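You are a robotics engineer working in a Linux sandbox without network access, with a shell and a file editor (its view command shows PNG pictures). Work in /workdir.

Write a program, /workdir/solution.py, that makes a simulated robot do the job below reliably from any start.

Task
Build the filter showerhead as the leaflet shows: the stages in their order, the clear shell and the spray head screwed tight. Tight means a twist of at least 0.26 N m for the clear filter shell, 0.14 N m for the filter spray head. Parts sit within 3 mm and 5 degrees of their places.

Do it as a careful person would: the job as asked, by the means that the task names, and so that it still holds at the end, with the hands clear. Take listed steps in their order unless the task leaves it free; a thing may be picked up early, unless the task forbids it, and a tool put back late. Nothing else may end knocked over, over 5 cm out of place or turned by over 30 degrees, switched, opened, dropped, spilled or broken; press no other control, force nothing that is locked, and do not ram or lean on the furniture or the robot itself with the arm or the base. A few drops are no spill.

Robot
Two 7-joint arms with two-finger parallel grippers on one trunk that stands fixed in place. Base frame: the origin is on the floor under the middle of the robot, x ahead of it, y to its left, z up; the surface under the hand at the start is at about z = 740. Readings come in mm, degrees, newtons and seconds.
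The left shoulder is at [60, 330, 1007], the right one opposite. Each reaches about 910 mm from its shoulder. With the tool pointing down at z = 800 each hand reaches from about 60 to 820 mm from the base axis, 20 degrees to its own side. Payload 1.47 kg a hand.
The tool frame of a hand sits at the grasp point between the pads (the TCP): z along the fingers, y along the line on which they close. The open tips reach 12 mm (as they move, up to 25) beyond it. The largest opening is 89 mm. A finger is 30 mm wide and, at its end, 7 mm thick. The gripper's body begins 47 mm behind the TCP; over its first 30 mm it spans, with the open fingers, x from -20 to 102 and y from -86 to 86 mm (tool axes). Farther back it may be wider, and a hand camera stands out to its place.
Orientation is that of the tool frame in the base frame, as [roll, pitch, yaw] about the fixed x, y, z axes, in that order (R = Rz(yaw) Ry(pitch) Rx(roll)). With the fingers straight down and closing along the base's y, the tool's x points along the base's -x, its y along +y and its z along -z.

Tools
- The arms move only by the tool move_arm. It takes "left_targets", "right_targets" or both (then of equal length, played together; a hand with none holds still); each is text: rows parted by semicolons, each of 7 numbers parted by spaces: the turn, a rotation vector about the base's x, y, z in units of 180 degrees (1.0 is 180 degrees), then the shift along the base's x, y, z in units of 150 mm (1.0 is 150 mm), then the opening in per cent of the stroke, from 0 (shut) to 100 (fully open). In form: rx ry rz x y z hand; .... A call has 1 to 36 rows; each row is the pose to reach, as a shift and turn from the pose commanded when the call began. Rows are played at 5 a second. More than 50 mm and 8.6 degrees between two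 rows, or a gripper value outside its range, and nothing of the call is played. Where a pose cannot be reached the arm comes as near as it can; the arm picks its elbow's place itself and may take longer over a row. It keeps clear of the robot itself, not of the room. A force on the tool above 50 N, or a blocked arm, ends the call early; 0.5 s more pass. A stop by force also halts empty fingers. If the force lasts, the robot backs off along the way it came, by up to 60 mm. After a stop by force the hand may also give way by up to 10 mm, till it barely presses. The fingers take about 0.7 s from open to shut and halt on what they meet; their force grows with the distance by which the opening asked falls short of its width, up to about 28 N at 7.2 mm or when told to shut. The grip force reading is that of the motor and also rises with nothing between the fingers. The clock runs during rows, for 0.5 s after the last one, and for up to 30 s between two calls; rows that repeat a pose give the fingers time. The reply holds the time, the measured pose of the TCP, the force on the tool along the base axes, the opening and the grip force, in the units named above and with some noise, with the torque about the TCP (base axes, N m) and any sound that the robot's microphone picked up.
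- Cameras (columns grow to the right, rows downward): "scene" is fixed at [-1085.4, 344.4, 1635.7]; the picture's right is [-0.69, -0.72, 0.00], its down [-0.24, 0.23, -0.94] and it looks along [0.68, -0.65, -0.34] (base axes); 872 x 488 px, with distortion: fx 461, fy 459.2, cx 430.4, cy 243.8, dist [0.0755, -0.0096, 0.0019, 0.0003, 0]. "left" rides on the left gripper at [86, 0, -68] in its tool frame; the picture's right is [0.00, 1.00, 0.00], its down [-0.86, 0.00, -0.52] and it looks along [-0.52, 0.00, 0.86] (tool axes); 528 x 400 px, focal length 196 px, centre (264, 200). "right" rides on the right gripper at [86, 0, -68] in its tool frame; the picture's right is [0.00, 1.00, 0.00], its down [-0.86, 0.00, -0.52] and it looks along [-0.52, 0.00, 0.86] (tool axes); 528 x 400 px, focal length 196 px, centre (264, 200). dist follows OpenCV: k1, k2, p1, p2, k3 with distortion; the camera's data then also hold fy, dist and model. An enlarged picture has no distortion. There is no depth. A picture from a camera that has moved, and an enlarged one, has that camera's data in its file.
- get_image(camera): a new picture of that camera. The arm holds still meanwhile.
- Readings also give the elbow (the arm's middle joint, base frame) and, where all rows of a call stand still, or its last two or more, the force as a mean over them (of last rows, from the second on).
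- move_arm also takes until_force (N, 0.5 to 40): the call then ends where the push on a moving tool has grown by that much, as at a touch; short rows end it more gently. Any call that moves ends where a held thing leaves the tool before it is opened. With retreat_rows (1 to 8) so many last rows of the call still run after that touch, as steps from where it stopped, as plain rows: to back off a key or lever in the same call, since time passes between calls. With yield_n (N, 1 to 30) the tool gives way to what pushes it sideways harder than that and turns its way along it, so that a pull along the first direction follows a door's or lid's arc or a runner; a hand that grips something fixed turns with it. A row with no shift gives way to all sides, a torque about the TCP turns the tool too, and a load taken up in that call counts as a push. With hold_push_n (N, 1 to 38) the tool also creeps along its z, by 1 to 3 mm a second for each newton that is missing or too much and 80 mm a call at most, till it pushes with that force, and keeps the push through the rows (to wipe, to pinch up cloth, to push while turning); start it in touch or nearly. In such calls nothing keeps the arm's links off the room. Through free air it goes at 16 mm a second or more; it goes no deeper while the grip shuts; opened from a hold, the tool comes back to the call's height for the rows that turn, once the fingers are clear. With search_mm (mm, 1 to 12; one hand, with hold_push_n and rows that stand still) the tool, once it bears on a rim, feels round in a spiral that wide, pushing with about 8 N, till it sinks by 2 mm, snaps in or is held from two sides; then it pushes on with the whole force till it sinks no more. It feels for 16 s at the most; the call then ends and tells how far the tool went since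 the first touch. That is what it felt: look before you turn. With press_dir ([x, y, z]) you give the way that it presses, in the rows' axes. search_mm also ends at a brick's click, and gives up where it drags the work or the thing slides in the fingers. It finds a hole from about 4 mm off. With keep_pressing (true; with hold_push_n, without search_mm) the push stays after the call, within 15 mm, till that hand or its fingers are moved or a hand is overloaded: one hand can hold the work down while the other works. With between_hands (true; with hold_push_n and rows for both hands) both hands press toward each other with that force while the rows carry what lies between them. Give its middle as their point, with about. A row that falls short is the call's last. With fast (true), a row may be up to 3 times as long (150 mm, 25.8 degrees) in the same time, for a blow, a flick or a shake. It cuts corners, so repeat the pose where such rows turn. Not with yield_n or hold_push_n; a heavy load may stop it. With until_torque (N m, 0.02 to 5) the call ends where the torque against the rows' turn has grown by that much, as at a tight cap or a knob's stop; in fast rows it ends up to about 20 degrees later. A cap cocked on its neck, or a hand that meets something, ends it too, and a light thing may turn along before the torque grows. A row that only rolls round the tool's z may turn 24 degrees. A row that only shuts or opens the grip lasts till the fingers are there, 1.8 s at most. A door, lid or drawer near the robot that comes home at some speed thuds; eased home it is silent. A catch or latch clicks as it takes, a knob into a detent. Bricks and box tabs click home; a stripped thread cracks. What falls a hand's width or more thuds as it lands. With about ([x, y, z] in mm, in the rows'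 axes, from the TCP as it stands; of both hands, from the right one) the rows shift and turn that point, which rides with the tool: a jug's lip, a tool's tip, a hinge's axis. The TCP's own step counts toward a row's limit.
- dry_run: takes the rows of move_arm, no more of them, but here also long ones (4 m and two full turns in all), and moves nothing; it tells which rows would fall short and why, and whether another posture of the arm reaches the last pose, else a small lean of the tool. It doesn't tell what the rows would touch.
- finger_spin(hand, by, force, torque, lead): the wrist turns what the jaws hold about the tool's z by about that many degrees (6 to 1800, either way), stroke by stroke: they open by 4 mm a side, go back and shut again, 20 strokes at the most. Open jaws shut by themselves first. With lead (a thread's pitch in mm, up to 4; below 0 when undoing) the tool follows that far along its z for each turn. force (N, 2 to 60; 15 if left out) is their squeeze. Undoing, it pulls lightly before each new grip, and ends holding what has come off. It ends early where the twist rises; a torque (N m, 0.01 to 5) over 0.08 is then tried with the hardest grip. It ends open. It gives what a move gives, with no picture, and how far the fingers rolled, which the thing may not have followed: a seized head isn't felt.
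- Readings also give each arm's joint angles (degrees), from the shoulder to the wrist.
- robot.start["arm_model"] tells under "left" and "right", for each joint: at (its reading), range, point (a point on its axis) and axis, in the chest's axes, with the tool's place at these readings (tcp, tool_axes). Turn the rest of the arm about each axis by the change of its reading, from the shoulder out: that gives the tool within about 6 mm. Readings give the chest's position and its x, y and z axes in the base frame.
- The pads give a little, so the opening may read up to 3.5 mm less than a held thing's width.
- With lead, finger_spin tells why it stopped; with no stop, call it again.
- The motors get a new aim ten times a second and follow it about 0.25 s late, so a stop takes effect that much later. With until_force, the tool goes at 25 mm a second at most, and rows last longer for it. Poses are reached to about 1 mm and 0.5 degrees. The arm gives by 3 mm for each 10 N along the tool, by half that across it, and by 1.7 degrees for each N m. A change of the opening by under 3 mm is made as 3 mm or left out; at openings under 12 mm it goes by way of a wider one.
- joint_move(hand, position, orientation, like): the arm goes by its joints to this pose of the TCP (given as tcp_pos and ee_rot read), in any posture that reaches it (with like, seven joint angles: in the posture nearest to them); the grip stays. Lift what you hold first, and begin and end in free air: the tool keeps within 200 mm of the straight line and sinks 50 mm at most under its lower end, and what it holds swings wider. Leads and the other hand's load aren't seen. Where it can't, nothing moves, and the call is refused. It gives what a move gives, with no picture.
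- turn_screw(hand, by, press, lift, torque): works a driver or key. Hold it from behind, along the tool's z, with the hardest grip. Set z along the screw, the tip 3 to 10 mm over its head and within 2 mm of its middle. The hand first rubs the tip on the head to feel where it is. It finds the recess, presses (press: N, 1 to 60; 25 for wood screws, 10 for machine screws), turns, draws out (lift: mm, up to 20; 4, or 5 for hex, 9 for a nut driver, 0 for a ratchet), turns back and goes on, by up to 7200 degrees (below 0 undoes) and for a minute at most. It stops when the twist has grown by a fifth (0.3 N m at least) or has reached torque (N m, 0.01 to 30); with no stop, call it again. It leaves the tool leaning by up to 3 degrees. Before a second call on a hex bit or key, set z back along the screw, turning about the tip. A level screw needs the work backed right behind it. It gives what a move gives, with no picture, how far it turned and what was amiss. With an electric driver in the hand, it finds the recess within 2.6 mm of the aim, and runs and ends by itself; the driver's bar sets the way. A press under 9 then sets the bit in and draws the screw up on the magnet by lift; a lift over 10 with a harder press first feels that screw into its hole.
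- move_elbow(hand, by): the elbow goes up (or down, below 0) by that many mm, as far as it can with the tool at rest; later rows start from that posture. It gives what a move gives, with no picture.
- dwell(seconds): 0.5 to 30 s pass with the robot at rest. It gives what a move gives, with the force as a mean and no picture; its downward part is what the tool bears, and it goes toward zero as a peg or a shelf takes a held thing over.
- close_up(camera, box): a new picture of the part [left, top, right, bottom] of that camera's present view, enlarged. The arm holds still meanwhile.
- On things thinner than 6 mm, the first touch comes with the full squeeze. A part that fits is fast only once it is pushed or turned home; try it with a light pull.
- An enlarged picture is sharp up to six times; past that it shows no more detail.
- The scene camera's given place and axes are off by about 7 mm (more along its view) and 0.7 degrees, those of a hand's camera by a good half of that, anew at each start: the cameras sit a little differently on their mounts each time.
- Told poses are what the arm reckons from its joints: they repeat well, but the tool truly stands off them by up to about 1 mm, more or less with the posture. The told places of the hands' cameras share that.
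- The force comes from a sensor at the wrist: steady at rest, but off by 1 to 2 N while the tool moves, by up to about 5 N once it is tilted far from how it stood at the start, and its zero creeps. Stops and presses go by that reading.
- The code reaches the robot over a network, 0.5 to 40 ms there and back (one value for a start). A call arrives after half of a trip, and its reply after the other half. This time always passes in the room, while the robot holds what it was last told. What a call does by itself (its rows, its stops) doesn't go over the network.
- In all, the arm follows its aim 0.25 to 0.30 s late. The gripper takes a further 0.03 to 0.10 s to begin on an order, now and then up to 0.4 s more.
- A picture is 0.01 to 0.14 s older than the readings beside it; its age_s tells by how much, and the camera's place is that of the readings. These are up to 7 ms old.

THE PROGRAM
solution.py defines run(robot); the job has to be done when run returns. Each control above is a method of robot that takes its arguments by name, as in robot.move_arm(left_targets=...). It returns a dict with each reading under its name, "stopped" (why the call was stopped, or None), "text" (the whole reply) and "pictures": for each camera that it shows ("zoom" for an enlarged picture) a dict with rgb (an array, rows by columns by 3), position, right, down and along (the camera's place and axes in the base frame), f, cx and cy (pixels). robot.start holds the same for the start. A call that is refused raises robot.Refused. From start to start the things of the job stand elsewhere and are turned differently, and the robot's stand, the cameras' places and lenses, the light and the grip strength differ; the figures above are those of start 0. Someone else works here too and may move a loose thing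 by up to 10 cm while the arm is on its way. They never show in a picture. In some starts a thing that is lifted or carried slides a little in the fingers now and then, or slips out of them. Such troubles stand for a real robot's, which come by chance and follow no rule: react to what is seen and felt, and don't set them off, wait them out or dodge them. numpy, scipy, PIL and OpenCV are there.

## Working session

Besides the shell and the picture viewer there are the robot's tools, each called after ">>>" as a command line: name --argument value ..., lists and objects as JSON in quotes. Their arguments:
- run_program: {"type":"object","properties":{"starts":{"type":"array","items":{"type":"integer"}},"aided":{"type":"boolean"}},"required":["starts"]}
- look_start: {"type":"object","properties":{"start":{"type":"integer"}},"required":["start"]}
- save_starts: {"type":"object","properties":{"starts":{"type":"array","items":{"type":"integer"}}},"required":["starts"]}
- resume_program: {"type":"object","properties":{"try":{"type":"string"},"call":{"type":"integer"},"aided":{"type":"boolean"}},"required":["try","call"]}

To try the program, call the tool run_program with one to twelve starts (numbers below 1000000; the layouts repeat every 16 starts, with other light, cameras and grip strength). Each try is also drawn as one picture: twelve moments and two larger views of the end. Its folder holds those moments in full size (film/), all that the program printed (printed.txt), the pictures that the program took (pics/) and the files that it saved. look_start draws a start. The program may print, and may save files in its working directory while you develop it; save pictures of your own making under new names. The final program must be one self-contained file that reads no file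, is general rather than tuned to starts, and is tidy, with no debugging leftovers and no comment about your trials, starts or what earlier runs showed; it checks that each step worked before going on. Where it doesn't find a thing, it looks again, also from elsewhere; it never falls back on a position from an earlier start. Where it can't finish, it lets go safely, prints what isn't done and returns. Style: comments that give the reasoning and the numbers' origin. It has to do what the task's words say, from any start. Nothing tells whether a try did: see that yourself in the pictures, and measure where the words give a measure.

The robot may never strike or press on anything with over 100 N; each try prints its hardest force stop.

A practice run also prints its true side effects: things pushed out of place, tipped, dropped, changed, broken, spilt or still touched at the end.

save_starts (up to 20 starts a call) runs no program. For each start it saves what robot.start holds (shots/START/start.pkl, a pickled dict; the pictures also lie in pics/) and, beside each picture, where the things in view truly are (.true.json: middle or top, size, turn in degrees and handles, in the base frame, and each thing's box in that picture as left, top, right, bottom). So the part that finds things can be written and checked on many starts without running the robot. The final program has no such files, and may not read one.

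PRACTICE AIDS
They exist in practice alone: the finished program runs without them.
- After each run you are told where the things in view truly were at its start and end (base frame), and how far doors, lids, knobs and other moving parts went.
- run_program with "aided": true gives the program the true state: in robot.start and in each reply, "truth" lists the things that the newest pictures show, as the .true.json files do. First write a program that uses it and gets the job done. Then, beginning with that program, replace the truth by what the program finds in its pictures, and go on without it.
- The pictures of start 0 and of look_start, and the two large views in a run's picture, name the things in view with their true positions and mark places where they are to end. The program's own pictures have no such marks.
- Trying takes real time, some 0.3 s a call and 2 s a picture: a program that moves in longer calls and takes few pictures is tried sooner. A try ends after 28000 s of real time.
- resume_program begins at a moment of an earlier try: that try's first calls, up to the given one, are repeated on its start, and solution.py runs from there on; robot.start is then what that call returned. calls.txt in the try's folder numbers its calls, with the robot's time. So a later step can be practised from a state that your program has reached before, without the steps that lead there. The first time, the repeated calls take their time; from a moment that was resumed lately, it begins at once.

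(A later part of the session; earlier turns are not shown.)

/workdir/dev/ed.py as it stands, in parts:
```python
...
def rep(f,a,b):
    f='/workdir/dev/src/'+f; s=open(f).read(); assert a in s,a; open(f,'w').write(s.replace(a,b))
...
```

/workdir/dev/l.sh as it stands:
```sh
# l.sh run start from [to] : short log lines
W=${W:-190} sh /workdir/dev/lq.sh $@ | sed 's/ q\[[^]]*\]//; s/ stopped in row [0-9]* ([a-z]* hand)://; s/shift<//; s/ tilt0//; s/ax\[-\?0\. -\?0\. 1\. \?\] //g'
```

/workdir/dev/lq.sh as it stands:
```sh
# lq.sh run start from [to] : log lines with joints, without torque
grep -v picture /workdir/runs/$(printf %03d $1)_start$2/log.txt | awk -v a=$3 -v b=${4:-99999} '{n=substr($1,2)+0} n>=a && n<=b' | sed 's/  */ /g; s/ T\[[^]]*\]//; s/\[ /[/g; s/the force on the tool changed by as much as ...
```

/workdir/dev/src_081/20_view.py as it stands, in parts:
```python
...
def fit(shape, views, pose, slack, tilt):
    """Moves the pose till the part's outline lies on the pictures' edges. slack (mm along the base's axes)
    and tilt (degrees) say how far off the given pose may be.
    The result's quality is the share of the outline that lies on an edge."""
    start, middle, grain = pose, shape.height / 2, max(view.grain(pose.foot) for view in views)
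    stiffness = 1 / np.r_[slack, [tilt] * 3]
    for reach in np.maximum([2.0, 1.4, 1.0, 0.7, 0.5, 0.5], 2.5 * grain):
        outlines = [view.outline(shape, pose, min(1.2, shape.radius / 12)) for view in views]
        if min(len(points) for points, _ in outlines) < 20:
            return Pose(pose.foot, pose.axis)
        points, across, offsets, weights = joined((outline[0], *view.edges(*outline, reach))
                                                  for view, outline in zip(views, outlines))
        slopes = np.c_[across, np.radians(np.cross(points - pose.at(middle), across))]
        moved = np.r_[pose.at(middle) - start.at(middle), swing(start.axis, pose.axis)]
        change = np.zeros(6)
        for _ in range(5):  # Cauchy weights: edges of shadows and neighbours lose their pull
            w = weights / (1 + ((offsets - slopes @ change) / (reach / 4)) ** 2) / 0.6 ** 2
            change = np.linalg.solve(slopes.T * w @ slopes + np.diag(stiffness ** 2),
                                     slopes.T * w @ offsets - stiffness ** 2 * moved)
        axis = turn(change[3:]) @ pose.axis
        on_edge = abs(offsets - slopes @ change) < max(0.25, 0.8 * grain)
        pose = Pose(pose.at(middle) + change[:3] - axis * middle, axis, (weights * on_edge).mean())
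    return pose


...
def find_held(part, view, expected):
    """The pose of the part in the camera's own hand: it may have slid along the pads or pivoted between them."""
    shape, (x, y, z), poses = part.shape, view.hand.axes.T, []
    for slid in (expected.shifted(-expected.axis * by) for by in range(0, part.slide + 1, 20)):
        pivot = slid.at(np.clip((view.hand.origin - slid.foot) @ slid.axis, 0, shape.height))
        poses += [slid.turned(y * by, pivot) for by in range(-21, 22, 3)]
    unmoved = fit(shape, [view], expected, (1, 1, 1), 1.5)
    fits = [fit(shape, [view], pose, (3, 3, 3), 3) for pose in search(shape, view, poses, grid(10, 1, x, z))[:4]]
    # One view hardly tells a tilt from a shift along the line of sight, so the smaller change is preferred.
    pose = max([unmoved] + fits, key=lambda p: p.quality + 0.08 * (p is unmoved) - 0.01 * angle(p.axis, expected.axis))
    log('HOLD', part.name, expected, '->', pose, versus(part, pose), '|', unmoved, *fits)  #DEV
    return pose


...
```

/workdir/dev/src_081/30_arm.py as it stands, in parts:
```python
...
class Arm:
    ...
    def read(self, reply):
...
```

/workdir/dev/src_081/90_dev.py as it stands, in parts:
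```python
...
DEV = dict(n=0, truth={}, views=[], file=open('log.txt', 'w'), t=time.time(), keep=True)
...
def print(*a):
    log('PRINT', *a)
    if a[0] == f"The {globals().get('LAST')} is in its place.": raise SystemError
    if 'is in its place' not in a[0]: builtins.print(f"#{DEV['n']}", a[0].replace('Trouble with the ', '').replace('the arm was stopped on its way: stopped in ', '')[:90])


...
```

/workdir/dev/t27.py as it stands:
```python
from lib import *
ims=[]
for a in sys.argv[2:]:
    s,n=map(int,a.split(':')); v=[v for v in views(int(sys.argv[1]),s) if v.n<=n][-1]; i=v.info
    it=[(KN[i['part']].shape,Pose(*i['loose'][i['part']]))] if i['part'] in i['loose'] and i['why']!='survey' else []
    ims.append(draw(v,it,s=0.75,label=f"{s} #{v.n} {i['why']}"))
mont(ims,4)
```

```bash
cd /workdir/dev; grep -E 'candidate spray|LATER|PLAN|MOVE|PRINT' ../runs/081_start500/log.txt | cut -c1-170 | tr -s ' ' | head -70
```

```text
#54 candidate spray head [672.1 -85.5 747.8] ax[0. 0. 1.] q0.84 -> [672.4 -84.4 747.6] ax[0. 0. 1.] q0.87 
#55 candidate spray head [451.9 -21.9 747.8] ax[0. 0. 1.] q0.81 -> [452.3 -24.5 747.9] ax[-0. 0. 1.] q0.30 
#56 candidate spray head [451.9 -62.2 747.8] ax[0. 0. 1.] q0.78 -> [449.2 -59.9 747.7] ax[ 0. -0. 1.] q0.31 
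#72 LATER spray head 63.0
#72 LATER lower screen 34.0
#72 LATER upper screen 17.0
#72 LATER shell 117.0
#72 LATER base 22.0
#72 LATER seal 119.0
#72 LATER cotton stage 14.0
#72 LATER copper stage 50.0
#72 LATER carbon stage 25.0
#72 LATER mineral stage 24.0
#72 LATER restrictor 19.0
#79 PLAN base right 22 hold [ 0. 0. 90.] ax[ 0. 0. -1.] q0.00 winding 90 gap 30
#105 PRINT The base is in its place.
#111 PLAN seal right 119 hold [-13.8 26.8 21.8] ax[ 0.74 0. -0.67] q0.00 winding 90 gap 22
#260 PRINT The seal is in its place.
#266 candidate spray head [379.8 262.4 739.8] ax[0. 0. 1.] q0.41 -> [378. 268.6 739.9] ax[0. 0. 1.] q0.14 
#267 candidate spray head [ 678.1 -162. 747.8] ax[0. 0. 1.] q0.35 -> [ 679.8 -163.9 747.6] ax[ 0. -0. 1.] q0.29 
#268 candidate spray head [ 732.9 -114.9 762.3] ax[-0.64 -0.73 0.26] q0.60 -> [ 729.5 -120.2 762.5] ax[-0.7 -0.67 0.25] q0.31 
#269 candidate spray head [ 702.4 -144.6 812.8] ax[ 0. -0. -1.] q0.58 -> [ 702.1 -143.5 812.4] ax[-0. 0. -1.] q0.72 
#270 candidate spray head [372. 246.1 754.3] ax[0.09 0.96 0.26] q0.46 -> [362.5 247.3 753.7] ax[0.02 0.96 0.28] q0.42 
#271 candidate spray head [ 337.7 -227.7 754.3] ax[0.57 0.78 0.26] q0.45 -> [ 322.5 -223.5 754.2] ax[0.8 0.54 0.26] q0.21 
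#272 candidate spray head [329.7 157.3 754.3] ax[ 0.64 -0.73 0.26] q0.44 -> [320. 155.3 754.7] ax[ 0.86 -0.44 0.25] q0.19 
#273 candidate spray head [362.5 272.3 804.8] ax[ 0. -0. -1.] q0.43 -> [356.4 272.9 804.8] ax[-0. 0. -1.] q0.13 
#275 PLAN lower screen left 33 hold [ 0. 0. 20.8] ax[ 0. 0. -1.] q0.00 winding 90 gap 62.7
#297 PRINT The lower screen is in its place.
#302 PLAN cotton stage right 12 hold [ 0. 0. 26.3] ax[ 0. 0. -1.] q0.00 winding 90 gap 62.9
#323 PRINT The cotton stage is in its place.
#328 candidate spray head [ 677.8 -162.2 747.8] ax[0. 0. 1.] q0.33 -> [ 679.2 -163.3 747.6] ax[ 0. -0. 1.] q0.32 
#329 candidate spray head [ 734. -114. 762.3] ax[-0.64 -0.73 0.26] q0.61 -> [ 729.3 -120.7 762.9] ax[-0.7 -0.67 0.24] q0.35 
#330 candidate spray head [ 705.9 -143.7 812.8] ax[ 0. -0. -1.] q0.57 -> [ 702.3 -143.4 812.5] ax[-0. -0. -1.] q0.74 
#331 candidate spray head [ 337. -148.5 754.3] ax[ 0.49 -0.83 0.26] q0.45 -> [ 378.2 -206.2 784.8] ax[-0.74 0.61 -0.28] q0.21 
#332 PLAN copper stage right 48 hold [-8.2 0. 28.5] ax[ 0.26 0. -0.97] q0.00 winding 105 gap 62.9
#357 PRINT The copper stage is in its place.
#362 PLAN carbon stage right 23 hold [ 0. 0. 26.3] ax[ 0. 0. -1.] q0.00 winding 15 gap 62.9
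#382 PRINT The carbon stage is in its place.
#387 PLAN mineral stage right 24 hold [ 0. 0. 26.3] ax[ 0. 0. -1.] q0.00 winding 90 gap 62.9
#407 PRINT The mineral stage is in its place.
#412 PLAN upper screen right 17 hold [ 0. 0. 20.8] ax[ 0. 0. -1.] q0.00 winding 90 gap 62.7
#431 PRINT The upper screen is in its place.
#436 PLAN shell right 118 hold [74.8 0. 13.2] ax[-0.98 0. -0.17] q0.00 winding 180 gap 72
#504 PRINT The shell is tightened with 0.47 N m.
#506 PRINT The shell is in its place.
#511 PLAN restrictor right 19 hold [ 0. 0. 35.] ax[ 0. 0. -1.] q0.00 winding 90 gap 31.4
#531 PRINT The restrictor is in its place.
#535 MOVE spray head [ 676. -289.1 762.3] ax[0. 0.97 0.26] q0.00
#536 PLAN spray head right 120 hold [ 38.4 0. -11.2] ax[-0.87 0. 0.5 ] q0.00 winding 105 gap 75.6
#557 candidate spray head [ 680.5 -290.5 762.3] ax[-0.09 0.96 0.26] q0.72 -> [ 670.4 -288.9 762.1] ax[0.08 0.96 0.25] q0.36 
#558 candidate spray head [341.2 78.8 754.3] ax[0.42 0.87 0.26] q0.46 -> [328.3 72.7 755.2] ax[0.7 0.67 0.23] q0.17 
#559 candidate spray head [ 679.8 -245.6 812.8] ax[ 0. -0. -1.] q0.45 -> [ 671.5 -248.7 812.8] ax[ 0. -0. -1.] q0.21 
#560 candidate spray head [ 356.8 -184.9 804.8] ax[ 0. -0. -1.] q0.45 -> [ 349. -188.4 804.8] ax[ 0. 0. -1.] q0.19 
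#561 candidate spray head [ 334.4 -146. 754.3] ax[ 0.49 -0.83 0.26] q0.45 -> [ 376.6 -211.3 784.9] ax[-0.69 0.66 -0.29] q0.24 
#562 candidate spray head [355.5 117. 804.8] ax[ 0. -0. -1.] q0.42 -> [347.4 114.3 804.8] ax[-0. 0. -1.] q0.14 
#562 MOVE spray head [ 676. -257.7 747.8] ax[0. 0. 1.] q0.00
#563 PLAN spray head right 73 hold [-55.1 0. 26. ] ax[ 0.97 0. -0.26] q0.00 winding 90 gap 75.6
#586 candidate spray head [ 676.1 -258.2 747.8] ax[0. 0. 1.] q0.92 -> [ 676. -258.4 747.7] ax[0. 0. 1.] q0.87 
#587 PLAN spray head right 14 hold [ 0. 0. 64.] ax[ 0. 0. -1.] q0.00 winding 90 gap 75.6
#651 PRINT The spray head is tightened with 0.26 N m.
#653 PRINT The spray head is in its place.
#653 PRINT The showerhead is built.
```

View /workdir/runs/081_start500/film.png

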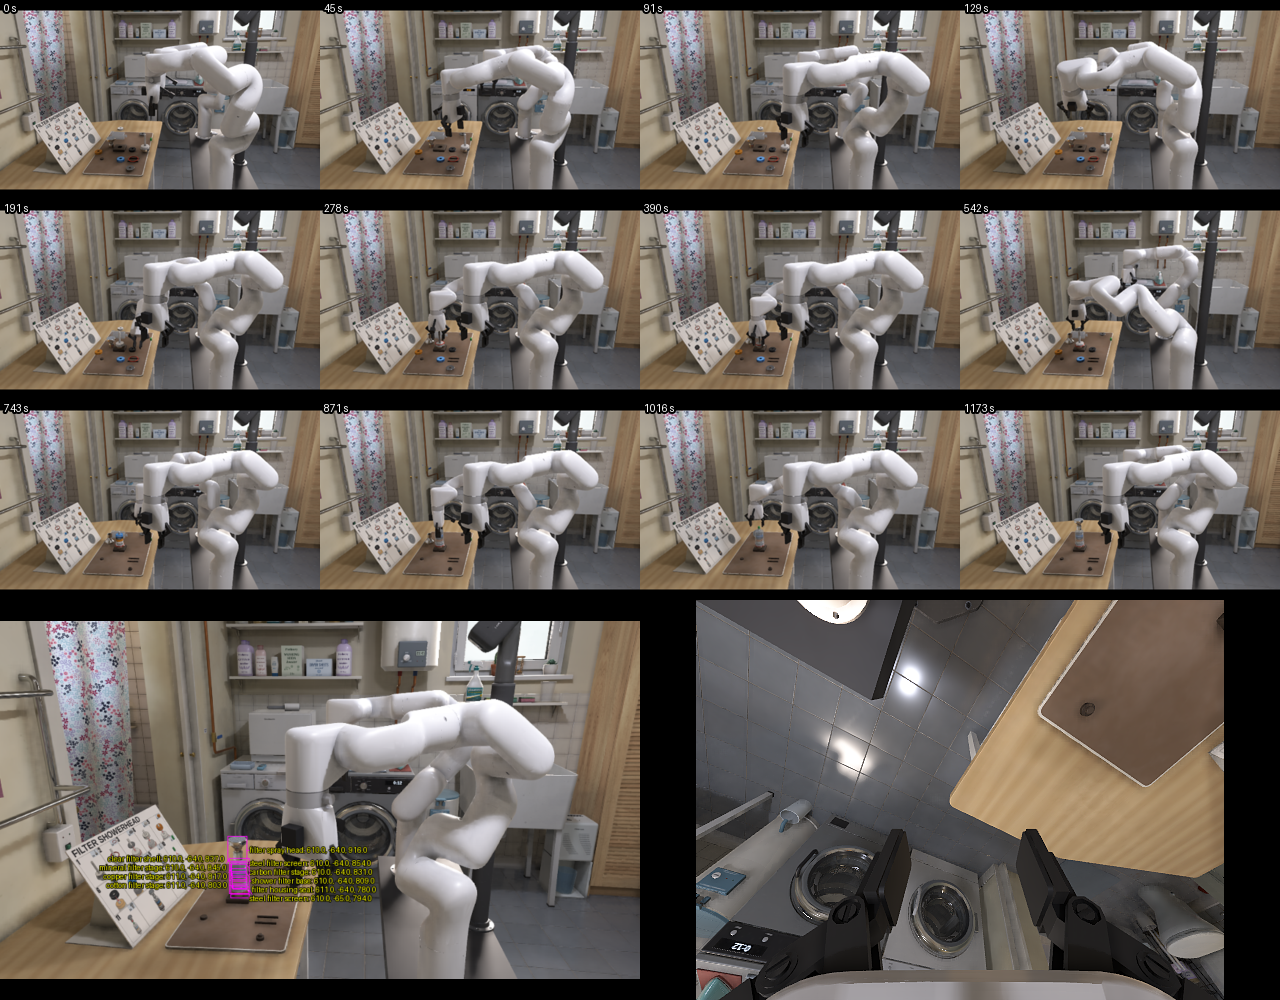

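```bash
cd /workdir/dev; W=150 sh l.sh 81 500 119 260 | grep -vE 'settle|grip<' | cut -c1-150 | head -130
```

```text
#119 follow<travel<vantage<locate_stack r t200 p[543.8 -70.6 915.4] w90 tilt48 F[-0.4 0. -0.2] op3.8 g25.3
#120 LOCATE [-0.26 0.13 0.25] [610.2 -63.3 748. ] q0.83 
#121 follow<travel<insert<advance r t204 p[583.2 -70.6 841.2] w90 tilt48 F[-0.4 -0.2 -0.2] op3.8 g25.1
#122 HOLD seal [610. -63.1 816.2] q0.82 -> [610.9 -63.5 817.8] ax[-0.01 0.02 1. ] q0.81 | [610.9 -63.5 817.8] ax[-0.01 0.02 1. ] q0.81 [6
#122 LOCATE [-0.24 0.2 0.11] [609.9 -63.1 747.9] q0.85 
#124 lower<insert<advance r t206 p[582.4 -70.5 819.5] w90 tilt50 F[-0.2 -0.1 -0.4] op3.8 g25.1
#124 LOWERED seal short -0.2 
#126 release<insert<advance r t208 p[582.2 -70.6 833.5] w90 tilt50 F[-0.3 -0.2 -0.3] op12.2 g0.2
#127 follow<travel<vantage<seen_on_stack r t213 p[609.4 8.7 913.8] w90 tilt15 F[0.4 0.1 0.5] op12.2 g0.0
#128 follow<travel<vantage<seen_on_stack r t214 p[608.9 9.1 903.8] w90 tilt15 F[0.1 -0.1 0.2] op12.2 g0.0
#129 LOCATE [0.38 -0.99 0.07] [610.4 -64.2 747.9] q0.83 
#129 STACK seal [0.38 -0.99 12.25] [610.2 -64.1 790. ] ax[-0.01 0.03 1. ] q0.45 
#130 follow<travel<vantage<seen_on_stack r t219 p[610.8 -91.1 921.2] w215 tilt15 F[0.1 -0.2 0. ] op12.2 g0.1
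#131 follow<travel<vantage<seen_on_stack r t222 p[610.3 -134.9 903.7] w270 tilt15 F[0. 0. 0.] op12.2 g0.1
#132 LOCATE [0.38 -0.99 0.07] [610.4 -64.2 747.9] q0.83 
#132 LOCATE [-0.01 0.2 0.05] [609.9 -62.8 747.8] q0.87 
#132 STACK seal [0.19 -0.4 11.87] [610.1 -63.5 789.7] ax[-0.01 0.01 1. ] q1.00 
#132 PRESS right [300, 90]
#133 follow<travel<centre_seal<press r t228 p[610.2 -56.2 917.8] w145 tilt5 F[0.3 0.3 0.2] op46.1 g0.1
#134 follow<travel<centre_seal<press r t231 p[610. -21.9 849.7] w90 F[0.3 -0.1 0.3] op46.1 g0.0
#137 lower<centre_seal<press r t237 p[609.8 -21.2 810.2] w90 F[0. 0. 0.3] op46.1 g0.1
#138 centre_seal<press<advance r t240 p[609.6 -30.7 810.2] w90 F[0.2 -0.1 0. ] op46.1 g0.1
#139 centre_seal<press<advance r t240 p[609.8 -26.9 810.5] w90 F[0.3 0. 0.1] op46.1 g0.0
#140 centre_seal<press<advance r t242 p[610.2 -26.8 850.1] w90 F[0. -0.2 -0.1] op46.1 g0.0
#142 follow<press<advance<build r t247 p[628.2 -84.8 849.2] w230 F[0. -0.1 -0.1] op46.1 g0.1
#143 follow<press<advance<build r t250 p[596.2 -87.8 849. ] w300 F[0.3 -0.3 0. ] op46.1 g0.0
#144 lower<press<advance r t255 p[597. -87.8 816.2] w300 F[-2.2 -1.1 5.8] op46.4 g0.9
#145 lower<press<advance r t255 p[596.2 -88. 816.5] w300 F[0.3 0. 1.4] op46.1 g0.2
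#145 PUSHED 0 aim 7.4 left 11.1 [0.2 -0.3 -11.4] 46.1
#147 press<advance<build r t258 p[596.7 -86.9 849.6] w300 F[0.3 0. 0. ] op54.1 g0.1
#148 follow<press<advance<build r t263 p[635.1 -54.5 849.9] w160 F[0.1 -0.2 0.1] op46.1 g0.1
#149 follow<press<advance<build r t265 p[609.7 -36.6 849.2] w90 F[0.1 0. 0.1] op46.1 g0.1
#153 lower<press<advance r t274 p[610.9 -34.7 816.8] w90 F[-1.5 -0.3 7.2] op46.4 g1.9
#154 lower<press<advance r t275 p[610.4 -35.1 817.3] w90 F[0.8 0. 1.5] op46.1 g0.8
#154 PUSHED 1 aim 6.6 left 11.7 [0.4 0.4 -12.2] 46.1
#156 press<advance<build r t277 p[610.4 -35.5 849.5] w90 F[-0.2 0. 0. ] op54.1 g0.0
#157 follow<press<advance<build r t282 p[627.6 -85.4 849.3] w230 F[0. 0. 0.] op46.4 g0.0
#158 follow<press<advance<build r t285 p[595.8 -87.3 849.2] w300 F[0.4 -0.1 0.2] op46.4 g0.1
#161 lower<press<advance r t292 p[596.8 -87.8 815. ] w300 F[-2.4 -1.6 7.8] op46.7 g2.1
#162 lower<press<advance r t293 p[596.6 -87.7 815.3] w300 F[0.7 -0.1 2.8] op46.4 g0.4
#162 PUSHED 0 aim 5.7 left 9.9 [-0.3 -0.5 -10.2] 46.4
#164 press<advance<build r t295 p[595.4 -87.5 849.8] w300 F[0. -0.1 -0.2] op54.4 g0.0
#165 follow<press<advance<build r t300 p[637.8 -56.6 849.9] w165 F[0.2 -0.1 0.1] op47.4 g0.0
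#166 follow<press<advance<build r t303 p[610.3 -35. 849.5] w90 F[0. -0.1 0.2] op47.4 g0.1
#169 lower<press<advance r t311 p[611.9 -34.9 815.1] w90 F[-0.2 -0.2 8. ] op48.3 g2.9
#170 lower<press<advance r t312 p[610.8 -35.1 816.2] w90 F[1.4 -0.1 1.8] op45.4 g0.5 stopped in row 1 (right hand)
#170 PUSHED 1 aim 3.9 left 10.0 [0.4 0.8 -11.1] 45.4
#172 press<advance<build r t315 p[609.7 -35.5 849.5] w90 F[0. 0. 0.1] op53.8 g0.0
#173 follow<press<advance<build r t319 p[630.5 -83.2 849.5] w225 F[0.2 0. 0. ] op47.7 g0.2
#174 follow<press<advance<build r t322 p[595.5 -87.8 849.3] w300 F[0. -0.2 0.3] op47.7 g0.0
#178 lower<press<advance r t332 p[597.7 -87.8 814.2] w300 F[-1.1 -1.1 7.7] op48.0 g0.9
#179 lower<press<advance r t333 p[596.8 -87.5 814.4] w300 F[0.4 0.1 2.5] op47.7 g0.5
#179 PUSHED 0 aim 4.0 left 9.1 [-0.6 -0.6 -9.3] 47.7
#181 press<advance<build r t335 p[596.4 -87.7 850. ] w300 F[0. -0.2 -0.1] op54.7 g0.0
#182 follow<press<advance<build r t340 p[635.6 -54.3 849.2] w160 F[0.1 -0.1 0.3] op47.7 g0.1
#183 follow<press<advance<build r t343 p[609.6 -35.1 850.3] w90 F[0. -0.2 0. ] op47.7 g0.1
#185 lower<press<advance r t349 p[611.4 -34.4 814.6] w90 F[-2.4 -0.6 9.8] op48.6 g2.9
#186 lower<press<advance r t350 p[610.7 -35.7 815.6] w90 F[0. 0.6 2.3] op47.7 g0.5 
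#186 PUSHED 1 aim 1.6 left 9.5 [-0.2 0.7 -10.5] 47.7
#188 press<advance<build r t352 p[610. -35.2 849.4] w90 F[0. -0.2 0. ] op53.8 g0.0
#189 follow<press<advance<build r t357 p[627.7 -85.2 850.2] w230 F[0.2 -0.1 0. ] op47.7 g0.0
#190 follow<press<advance<build r t360 p[596. -87.7 848.8] w300 F[0.3 -0.1 0.1] op47.7 g0.1
#191 lower<press<advance r t365 p[597.1 -88.2 813.1] w300 F[-3.2 -1.5 8.4] op48.3 g2.1
#192 lower<press<advance r t366 p[596.5 -87.7 813.6] w300 F[0.4 -0.1 1.5] op48.0 g0.4
#194 lower<press<advance r t368 p[598.4 -89.3 813.6] w300 F[-4. -3. 13.1] op44.2 g3.4
#195 lower<press<advance r t370 p[597.6 -89. 814.3] w300 F[0.4 0.1 1. ] op43.2 g0.5 stopped in row 1 (right hand
#195 PUSHED 0 aim 2.0 left 8.5 [0.3 -2. -9.2] 43.2
#197 press<advance<build r t372 p[595.8 -87.8 848.8] w300 F[-0.5 -0.3 0.1] op54.1 g0.1
#198 follow<press<advance<build r t377 p[637.1 -53.4 849.4] w160 F[0. -0.1 0.3] op46.1 g0.1
#199 follow<press<advance<build r t380 p[609.5 -35.2 849. ] w90 F[0.3 -0.2 0.1] op46.1 g0.1
#203 lower<press<advance r t389 p[611.7 -34.4 813.4] w90 tilt1 F[-1.3 -0.3 9.9] op47.4 g2.1
#204 lower<press<advance r t390 p[610.4 -34.7 814.3] w90 F[0.3 0.8 3.1] op46.1 g0.2
#206 lower<press<advance r t392 p[610.9 -34.9 810.5] w90 tilt1 F[-2.8 -0.9 11.4] op44.2 g2.6
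#207 lower<press<advance r t394 p[610. -34.9 810.9] w90 F[0.1 0.2 1.6] op42.2 g0.4 
#207 PUSHED 1 aim -0.5 left 5.4 [0.6 -0. -5.8] 42.2
#209 press<advance<build r t397 p[610. -35.6 849.2] w90 F[0.1 -0.2 -0.1] op54.4 g0.0
#210 follow<press<advance<build r t401 p[627.7 -84.5 849.7] w230 F[0. 0.2 0.1] op46.4 g0.0
#211 follow<press<advance<build r t404 p[596.4 -87.6 849.1] w300 F[0.1 -0.1 0.4] op46.4 g0.0
#214 lower<press<advance r t412 p[598. -88.7 811.6] w300 tilt1 F[-0.5 -1.9 7.7] op47.4 g2.3
#215 lower<press<advance r t413 p[596.3 -88.2 812.9] w300 F[0.8 -0.4 2.7] op46.4 g0.5
#217 lower<press<advance r t416 p[597.6 -88.5 809.6] w300 tilt1 F[-5.4 -3.8 16.4] op44.5 g4.6
#218 lower<press<advance r t417 p[597.2 -88.2 809.8] w300 tilt1 F[1. -0.6 4.3] op43.5 g2.5
#218 PUSHED 0 aim -3.6 left 4.5 [-0.2 -1.3 -4.7] 43.5
#220 press<advance<build r t420 p[595.7 -87.9 849.8] w300 F[0. -0.1 0.5] op54.4 g0.1
#221 follow<press<advance<build r t424 p[637.6 -55.3 849.8] w165 F[-0.1 -0.1 0.2] op46.4 g0.1
#222 follow<press<advance<build r t427 p[610.3 -36. 850.3] w90 F[-0.1 0.1 0.6] op46.4 g0.0
#228 lower<press<advance r t439 p[610.5 -34.2 809.4] w90 F[-0.8 -0.6 4.3] op46.4 g0.1
#229 lower<press<advance r t440 p[609.6 -35.1 809.9] w90 F[0.4 1. 1.8] op46.4 g0.3
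#231 lower<press<advance r t443 p[610.8 -34.7 807.2] w90 tilt1 F[-2.6 -2.9 11.7] op43.5 g3.0
#232 lower<press<advance r t443 p[610.3 -34.8 807.5] w90 F[0.7 -0.6 3.3] op42.9 g0.9
#232 PUSHED 1 aim -4.5 left 2.1 [0.7 0.3 -2.4] 42.9
#234 press<advance<build r t446 p[610.2 -35.2 850.1] w90 F[-0.1 -0.1 0.2] op54.1 g0.1
#235 follow<press<advance<build r t451 p[627.3 -85.4 849.6] w230 F[0. 0.1 0.4] op46.1 g0.1
#236 follow<press<advance<build r t454 p[596.2 -88.4 850.2] w300 F[0.3 0. 0.4] op46.1 g0.1
#239 lower<press<advance r t462 p[597.4 -88.6 808.9] w300 F[-0.7 -1.8 6. ] op46.4 g1.1
#240 lower<press<advance r t462 p[596.1 -88.1 809.6] w300 F[-0.5 -0.9 2.3] op46.1 g0.3
#242 lower<press<advance r t466 p[597.9 -88.8 804.7] w300 tilt1 F[-8.9 -6. 24.9] op46.1 g8.0
#243 lower<press<advance r t468 p[596.7 -88.1 806.3] w300 F[0.7 0.3 1.3] op43.2 g0.3 stopped in row 1 (right han
#243 PUSHED 0 aim -14 left -0.4 [0. -0.8 -1.2] 43.2
#245 press<advance<build r t471 p[596.5 -88.1 849.1] w300 F[0. 0. 0.3] op54.1 g0.1
#246 follow<press<advance<build r t475 p[636.5 -55.3 848.5] w165 F[0.1 0.1 0.4] op46.1 g0.0
#247 follow<press<advance<build r t478 p[609.6 -35. 850. ] w90 F[0.1 0. 0.5] op46.1 g0.1
#250 lower<press<advance r t486 p[609.8 -35.8 806.9] w90 F[0.1 0.3 0.4] op46.1 g0.0
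#252 lower<press<advance r t490 p[611.4 -34.9 805.1] w90 tilt1 F[-6.2 -4.4 20.6] op45.1 g5.7
#253 lower<press<advance r t491 p[610.5 -35.2 806.1] w90 F[-0.4 -0.4 3. ] op43.2 g0.2 stopped in row 1 (right hand
#253 PUSHED 1 aim -14 left -0.0 [0.3 0.5 -1. ] 43.2
#255 press<advance<build r t494 p[609.6 -35.3 849.4] w90 F[-0.2 -0.2 0.3] op54.1 g0.1
#256 follow<travel<vantage<seen_on_stack r t496 p[609.8 9.1 904.4] w90 tilt15 F[-0.1 0.2 0.4] op54.1 g0.0
#257 LOCATE [0.32 -0.19 0.17] [610.5 -63.8 748. ] q0.83 
#257 STACK seal [0.32 -0.19 1.88] [610.4 -63.7 779.7] ax[0.01 0.09 1. ] q0.45 
#258 follow<travel<vantage<seen_on_stack r t501 p[610.7 -97.1 918.5] w221 tilt15 F[0. 0.1 0.3] op54.1 g0.1
#259 follow<travel<vantage<seen_on_stack r t504 p[610.3 -135.4 903.7] w270 tilt15 F[-0.2 0.2 0.5] op54.1 g0.0
#260 LOCATE [0.32 -0.19 0.17] [610.5 -63.8 748. ] q0.83 
#260 LOCATE [0.05 1.31 0.13] [610.1 -62.1 747.9] q0.90 
#260 STACK seal [0.19 0.56 -0.03] [610.2 -62.9 777.8] ax[0.01 0.01 1. ] q1.00 
#260 PRINT The seal is in its place.
```

```bash
cd /workdir/dev; python t27.py 81 500:120 500:122 500:129 500:132 500:257 500:260; ls ../runs/081_start500/film; python - <<'E'
from PIL import Image
import glob
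fs=sorted(glob.glob('/workdir/runs/081_start500/film/*.png'))
print([Image.open(f).size for f in fs][:2])
E
```

```text
00_0s.png
01_45s.png
02_91s.png
03_129s.png
04_191s.png
05_278s.png
06_390s.png
07_542s.png
08_743s.png
09_871s.png
10_1016s.png
11_1173s.png
[(640, 400), (640, 400)]
```

View /workdir/dev/a.png

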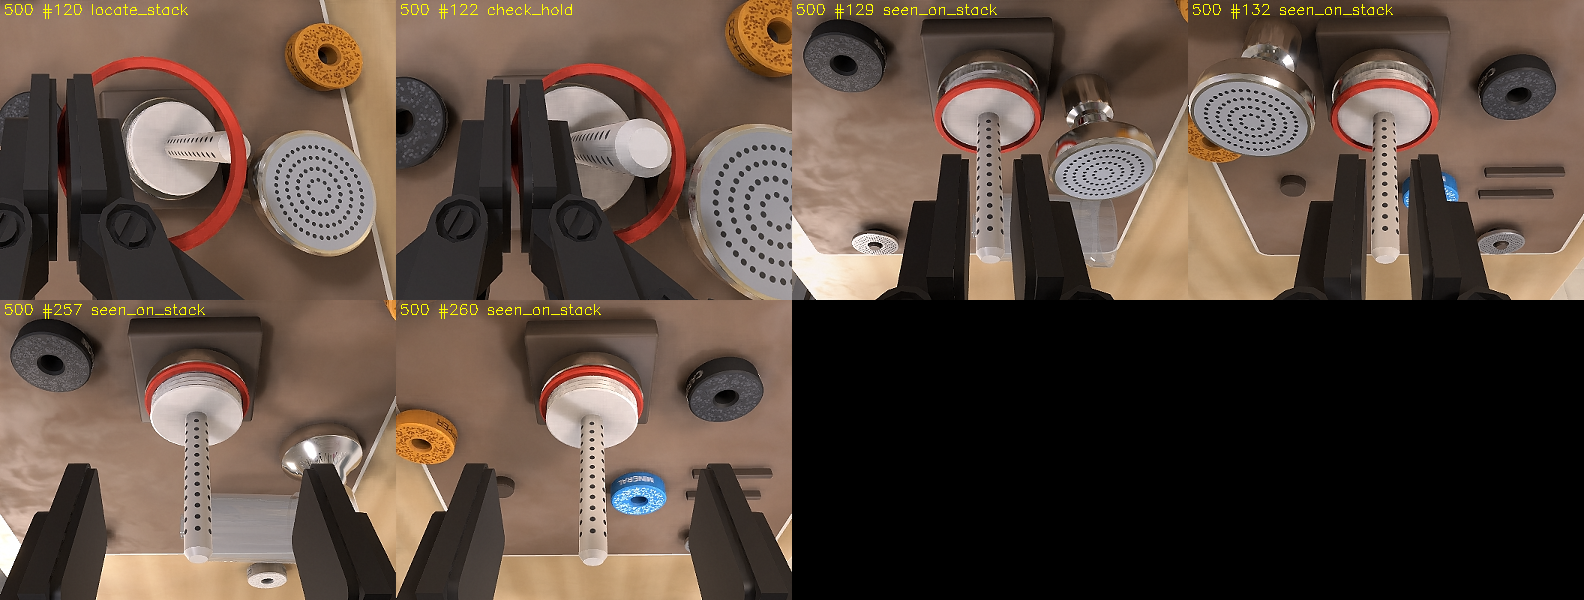

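```bash
cd /workdir/dev; python - <<'E'
from PIL import Image
d='/workdir/runs/081_start500/film/'
ims=[Image.open(d+f).crop((170,170,320,320)).resize((450,450),Image.LANCZOS) for f in ('04_191s.png','05_278s.png','06_390s.png')]
o=Image.new('RGB',(1350,450))
for i,m in enumerate(ims): o.paste(m,(450*i,0))
o.save('a.png')
E
grep -c 'MOVE spray head' ../runs/0{73,74,77,81}_*/log.txt | grep -v ':0'; grep -h 'MOVE' ../runs/0{73,74,77,81}_*/log.txt | cut -c1-100; grep 'PRESS' ../runs/074_start308/log.txt ../runs/077_start404/log.txt
```

```text
../runs/081_start500/log.txt:2
../runs/081_start508/log.txt:1
#66 MOVE shell [ 619.1 -174.1  777.7] ax[ 0.    1.   -0.02] q0.00
#76 MOVE shell [ 358.6 -210.   777.2] ax[ 0.    1.   -0.02] q0.00
#66 MOVE shell [ 675.1 -318.1  778.2] ax[ 0.    1.   -0.02] q0.00
#65 MOVE shell [ 411.3 -175.7  777.6] ax[ 0.    1.   -0.02] q0.00
#65 MOVE shell [ 306.4 -160.4  777.5] ax[ 0.    1.   -0.02] q0.00
#68 MOVE shell [ 587.1 -286.7  777.4] ax[ 0.   -1.   -0.02] q0.00
#71 MOVE shell [ 585.8 -285.2  778.2] ax[ 0.   -1.   -0.02] q0.00
#223 MOVE base [516.4  26.1 748.4] ax[0. 0. 1.] q0.00
#68 MOVE shell [ 532.2 -340.2  777.3] ax[ 0.    1.   -0.02] q0.00
#441 MOVE restrictor [ 531.3 -245.2  754.9] ax[0. 1. 0.] q0.00
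#463 MOVE restrictor [ 530.7 -245.4  754.9] ax[0. 1. 0.] q0.00
#483 MOVE restrictor [ 531.3 -245.2  754.9] ax[0. 1. 0.] q0.00
#70 MOVE shell [ 481.4 -220.5  777.5] ax[ 0.    1.   -0.02] q0.00
#69 MOVE shell [ 619.1 -173.4  777.6] ax[ 0.    1.   -0.02] q0.00
#71 MOVE shell [ 674.3 -318.2  777.2] ax[ 0.    1.   -0.02] q0.00
#68 MOVE shell [ 412.  -175.2  777. ] ax[ 0.    1.   -0.02] q0.00
#71 MOVE shell [ 586.9 -286.1  777.8] ax[ 0.   -1.   -0.02] q0.00
#77 MOVE shell [ 531.1 -341.4  777.9] ax[ 0.    1.   -0.02] q0.00
#68 MOVE shell [ 478.4 -109.1  777.3] ax[ 0.   -1.   -0.02] q0.00
#68 MOVE shell [ 618.6 -174.6  777. ] ax[ 0.    1.   -0.02] q0.00
#68 MOVE shell [ 306.4 -160.3  777.3] ax[ 0.    1.   -0.02] q0.00
#75 MOVE shell [ 358.4 -211.   777.9] ax[ 0.    1.   -0.02] q0.00
#535 MOVE spray head [ 676.  -289.1  762.3] ax[0.   0.97 0.26] q0.00
#562 MOVE spray head [ 676.  -257.7  747.8] ax[0. 0. 1.] q0.00
#69 MOVE shell [ 532.2 -340.5  777.2] ax[ 0.    1.   -0.02] q0.00
#70 MOVE shell [ 411.2 -175.9  777.4] ax[ 0.    1.   -0.02] q0.00
#69 MOVE shell [ 480.8 -220.6  777.8] ax[ 0.    1.   -0.02] q0.00
#68 MOVE shell [ 619.3 -173.7  777.3] ax[ 0.    1.   -0.02] q0.00
#70 MOVE shell [ 675.4 -316.8  777.6] ax[ 0.    1.   -0.02] q0.00
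#550 MOVE spray head [ 675.7 -261.4  747.8] ax[0. 0. 1.] q0.00
#68 MOVE shell [ 306.3 -160.7  777.5] ax[ 0.    1.   -0.02] q0.00
../runs/074_start308/log.txt:#129 PRESS right [90, 300]
../runs/077_start404/log.txt:#129 PRESS right [300, 90]
```

View /workdir/dev/a.png

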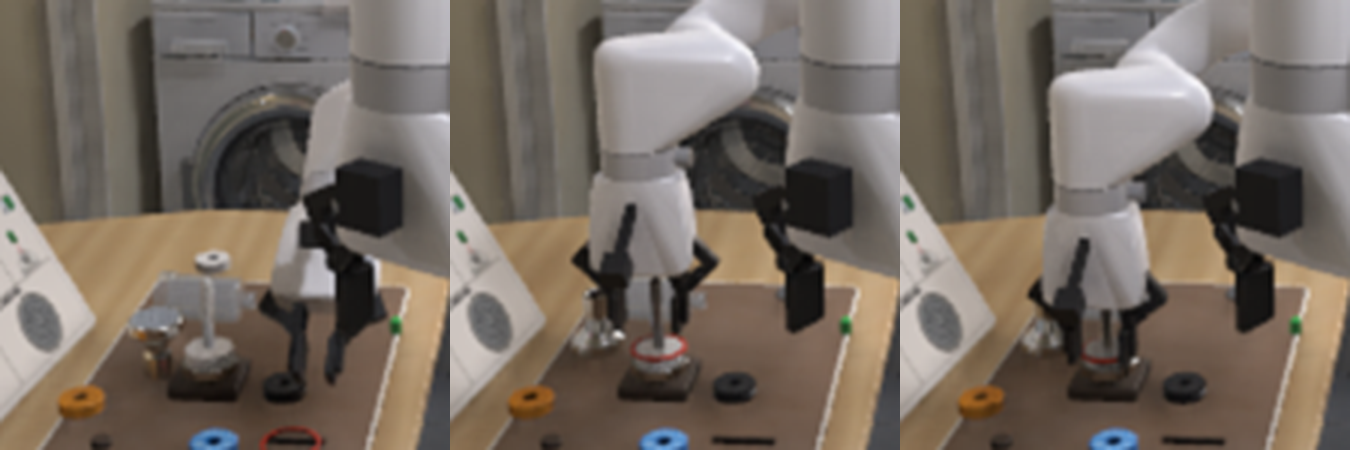

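```bash
cd /workdir; cp solution.py dev/solution_081.py; cat > solution.py <<'E'
def run(robot):
    for t in robot.get_image(camera="scene")["truth"] + robot.get_image(camera="right")["truth"]:
        if "head" in t["name"]:
            print(t["centre"], t["tilt"])
E
grep -E '^#1(3[3-9]|4[0-9]) ' runs/081_start500/log.txt | cut -c1-200 | tr -s ' '
```

```text
#133 follow<travel<centre_seal<press r t228.0/364 p[610.2 -56.2 917.8] w145 tilt5 F[0.3 0.3 0.2] T[-0.05 0.02 -0.01] op46.1 g0.1 q[30 35 -4 76 2 74 -9]
#134 follow<travel<centre_seal<press r t231.8/367 p[610. -21.9 849.7] w90 tilt0 F[ 0.3 -0.1 0.3] T[ 0.02 0.03 -0.02] op46.1 g0.0 q[ 24 38 6 83 -5 60 -58]
#135 settle<centre_seal<press<advance r t233.1/368 p[610. -21.9 850. ] w90 tilt0 F[ 0.2 -0.1 0.1] T[ 0.02 0.02 -0.01] op46.1 g0.0 q[ 24 38 6 83 -5 60 -58]
#136 settle<centre_seal<press<advance r t234.5/369 p[609.8 -21.1 849.1] w90 tilt0 F[ 0.1 -0.1 0.1] T[ 0. 0.01 -0.01] op46.1 g0.0 q[ 24 38 7 83 -5 60 -58]
#137 shift<lower<centre_seal<press r t237.8/371 p[609.8 -21.2 810.2] w90 tilt0 F[0. 0. 0.3] T[ 0. -0.01 -0.01] op46.1 g0.1 q[ 24 41 6 84 -5 55 -58]
#138 shift<centre_seal<press<advance r t240.0/373 p[609.6 -30.7 810.2] w90 tilt0 F[ 0.2 -0.1 0. ] T[ 0. 0.02 -0.02] op46.1 g0.1 q[ 24 40 6 86 -5 54 -58]
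#139 shift<centre_seal<press<advance r t240.7/373 p[609.8 -26.9 810.5] w90 tilt0 F[0.3 0. 0.1] T[-0.01 0.03 -0.01] op46.1 g0.0 q[ 24 41 6 85 -5 55 -58]
#140 shift<centre_seal<press<advance r t242.1/374 p[610.2 -26.8 850.1] w90 tilt0 F[ 0. -0.2 -0.1] T[ 0.02 -0.01 -0.02] op46.1 g0.0 q[ 24 38 7 84 -5 59 -58]
#141 follow<settle<centre_seal<press r t243.0/375 p[609.7 -35.5 849.5] w90 tilt0 F[0.2 0.2 0.2] T[-0.05 0.02 -0.02] op46.1 g0.1 q[ 23 36 7 86 -5 58 -59]
#142 follow<press<advance<build r t247.8/378 p[628.2 -84.8 849.2] w230 tilt0 F[ 0. -0.1 -0.1] T[ 0.01 -0.01 -0.02] op46.1 g0.1 q[ 39 37 -20 87 14 59 65]
#143 follow<press<advance<build r t250.5/380 p[596.2 -87.8 849. ] w300 tilt0 F[ 0.3 -0.3 0. ] T[ 0.03 0.03 -0.01] op46.1 g0.0 q[ 53 34 -35 96 23 57 130]
#144 shift<lower<press<advance r t255.0/384 p[597. -87.8 816.2] w300 tilt0 F[-2.2 -1.1 5.8] T[ 0.07 -0.03 0.02] op46.4 g0.9 q[ 52 37 -33 97 25 53 128]
#145 shift<lower<press<advance r t255.8/386 p[596.2 -88. 816.5] w300 tilt0 F[0.3 0. 1.4] T[ 0. -0.04 -0.01] op46.1 g0.2 q[ 52 37 -33 97 25 53 128]
#145 PUSHED 0 aim 7.4 left 11.1 [ 0.2 -0.3 -11.4] 46.1
#146 shift<grip<press<advance r t256.9/387 p[596.2 -88. 816.5] w300 tilt0 F[ 0. -0.2 0.3] T[ 0.03 -0.02 -0.02] op54.1 g0.0 q[ 52 37 -33 97 25 53 128]
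#147 shift<press<advance<build r t258.3/388 p[596.7 -86.9 849.6] w300 tilt0 F[0.3 0. 0. ] T[ 0.01 0.03 -0.01] op54.1 g0.1 q[ 53 34 -35 96 23 57 130]
#148 follow<press<advance<build r t263.0/391 p[635.1 -54.5 849.9] w160 tilt0 F[ 0.1 -0.2 0.1] T[ 0.03 0.01 -0.02] op46.1 g0.1 q[30 40 -6 80 4 60 3]
#149 follow<press<advance<build r t265.8/393 p[609.7 -36.6 849.2] w90 tilt0 F[0.1 0. 0.1] T[-0.01 0.01 -0.02] op46.1 g0.1 q[ 24 36 6 86 -4 58 -59]
```

>>> resume_program --try "081_start500" --call 141 --aided true

```text
start 500: the program ran to its end; ended at 243 s after 2 calls; force stops 0; side effects: none; picture: runs/082_start500/film.png
truly, at the start (base frame, mm): shower filter base middle [446.0, -40.0, 809.0], turned 58.0 degrees; filter housing seal middle [498.0, 59.0, 757.0], turned -89.0 degrees; steel filter screen middle [496.0, 149.0, 758.0], turned -89.0 degrees; cotton filter stage middle [695.0, -384.0, 747.0], turned 97.0 degrees; copper filter stage middle [728.0, -4.0, 755.0], turned -76.0 degrees; carbon filter stage middle [528.0, -51.0, 755.0], turned -95.0 degrees; mineral filter stage middle [571.0, 68.0, 755.0], turned -169.0 degrees; steel filter screen middle [504.0, -281.0, 758.0], turned -89.0 degrees; flow restrictor middle [431.0, -201.0, 757.0], turned -105.0 degrees; clear filter shell middle [654.0, -200.0, 776.0], turned -179.0 degrees; filter spray head middle [672.0, -84.0, 780.0], turned 10.0 degrees; brown work board middle [585.0, -64.0, 752.0], turned -89.0 degrees
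truly, at the end (base frame, mm): shower filter base middle [610.0, -64.0, 809.0], turned -29.0 degrees; filter housing seal middle [610.0, -64.0, 792.0], turned -89.0 degrees; steel filter screen middle [496.0, 149.0, 758.0], turned -89.0 degrees; cotton filter stage middle [695.0, -384.0, 747.0], turned 97.0 degrees; copper filter stage middle [728.0, -4.0, 755.0], turned -76.0 degrees; carbon filter stage middle [528.0, -51.0, 755.0], turned -95.0 degrees; mineral filter stage middle [571.0, 68.0, 755.0], turned -169.0 degrees; steel filter screen middle [504.0, -281.0, 758.0], turned -89.0 degrees; flow restrictor middle [431.0, -201.0, 757.0], turned -105.0 degrees; clear filter shell middle [654.0, -215.0, 776.0], turned -93.0 degrees; filter spray head middle [702.0, -144.0, 780.0], turned 42.0 degrees; brown work board middle [585.0, -64.0, 752.0], turned -89.0 degrees; shower filter leaflet middle [899.0, -8.0, 873.0], turned -94.0 degrees
truly, parts that move: heated towel rail switch slides from 0 (shut) to 13 (open) mm: 0 at the start, 0 to 0 on the way, 0 at the end
[702.0, -144.0, 780.0] 180
[702.0, -144.0, 780.0] 180
```

>>> resume_program --try "081_start500" --call 136 --aided true

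```text
start 500: the program ran to its end; ended at 235 s after 2 calls; force stops 0; side effects: none; picture: runs/083_start500/film.png
truly, at the start (base frame, mm): shower filter base middle [446.0, -40.0, 809.0], turned 58.0 degrees; filter housing seal middle [498.0, 59.0, 757.0], turned -89.0 degrees; steel filter screen middle [496.0, 149.0, 758.0], turned -89.0 degrees; cotton filter stage middle [695.0, -384.0, 747.0], turned 97.0 degrees; copper filter stage middle [728.0, -4.0, 755.0], turned -76.0 degrees; carbon filter stage middle [528.0, -51.0, 755.0], turned -95.0 degrees; mineral filter stage middle [571.0, 68.0, 755.0], turned -169.0 degrees; steel filter screen middle [504.0, -281.0, 758.0], turned -89.0 degrees; flow restrictor middle [431.0, -201.0, 757.0], turned -105.0 degrees; clear filter shell middle [654.0, -200.0, 776.0], turned -179.0 degrees; filter spray head middle [672.0, -84.0, 780.0], turned 10.0 degrees; brown work board middle [585.0, -64.0, 752.0], turned -89.0 degrees
truly, at the end (base frame, mm): shower filter base middle [610.0, -64.0, 809.0], turned -29.0 degrees; filter housing seal middle [610.0, -64.0, 792.0], turned -89.0 degrees; steel filter screen middle [496.0, 149.0, 758.0], turned -89.0 degrees; cotton filter stage middle [695.0, -384.0, 747.0], turned 97.0 degrees; copper filter stage middle [728.0, -4.0, 755.0], turned -76.0 degrees; carbon filter stage middle [528.0, -51.0, 755.0], turned -95.0 degrees; mineral filter stage middle [571.0, 68.0, 755.0], turned -169.0 degrees; steel filter screen middle [504.0, -281.0, 758.0], turned -89.0 degrees; flow restrictor middle [431.0, -201.0, 757.0], turned -105.0 degrees; clear filter shell middle [654.0, -215.0, 776.0], turned -93.0 degrees; filter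 spray head middle [702.0, -144.0, 780.0], turned 42.0 degrees; brown work board middle [585.0, -64.0, 752.0], turned -89.0 degrees; shower filter leaflet middle [899.0, -8.0, 873.0], turned -94.0 degrees
truly, parts that move: heated towel rail switch slides from 0 (shut) to 13 (open) mm: 0 at the start, 0 to 0 on the way, 0 at the end
[702.0, -144.0, 780.0] 180
[702.0, -144.0, 780.0] 180
```

```bash
cd /workdir/dev; grep -n -A3 "pose = max(\[unmoved\]" src/20_view.py; python - <<'E'
from ed import *
s=open('src/20_view.py').read()
i=s.index("    pose = max([unmoved] + fits"); j=s.index("    return pose\n",i)+len("    return pose\n")
old=s[i:j]; lines=old.split('\n')
new=lines[0]+'  #DEV\n'+lines[1]+'\n'+lines[0].replace('pose = ','return ')+'\n'
rep(V,old,new)
E
sh build.sh final; cd ..; wc solution.py; awk 'length>120' solution.py; grep -nE 'DEV|log\(|trace\(|versus|truth|open\(|pickle|import ' solution.py; grep -niE '#.*\b(run|runs|trial|start [0-9]|layout|earlier)\b' solution.py; grep -n -B1 -A1 -E '^\s*$' solution.py | head -0; python - <<'E'
import re
s=open('/workdir/solution.py').read()
print([s[m.start()-60:m.end()+40] for m in re.finditer(r'\n\n\n    ',s)], len(re.findall(r' \n',s)))
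E
cp solution.py dev/final_084.py
```

```text
327:    pose = max([unmoved] + fits, key=lambda p: p.quality + 0.08 * (p is unmoved) - 0.01 * angle(p.axis, expected.axis))
328-    log('HOLD', part.name, expected, '->', pose, versus(part, pose), '|', unmoved, *fits)  #DEV
329-    return pose
330-
unknown attrs: ['Refused', 'start']
unused: [] []
  1977  13946 108648 solution.py
13:import collections
14:import copy
15:import functools
16:import itertools
18:import cv2
19:import numpy as np
20:from scipy.ndimage import gaussian_filter1d
21:from scipy.optimize import least_squares
22:from scipy.spatial.transform import Rotation
273:    logs = np.log(colours + 8)
499:                rise.append(np.log((view.colours(light, reach) + 8) / (view.colours(dark) + 8))[..., channel])
530:    outside, inside = (np.log(view.colours(places[:, None] + points + normals * way).mean(2) + 10)
[] 0
```

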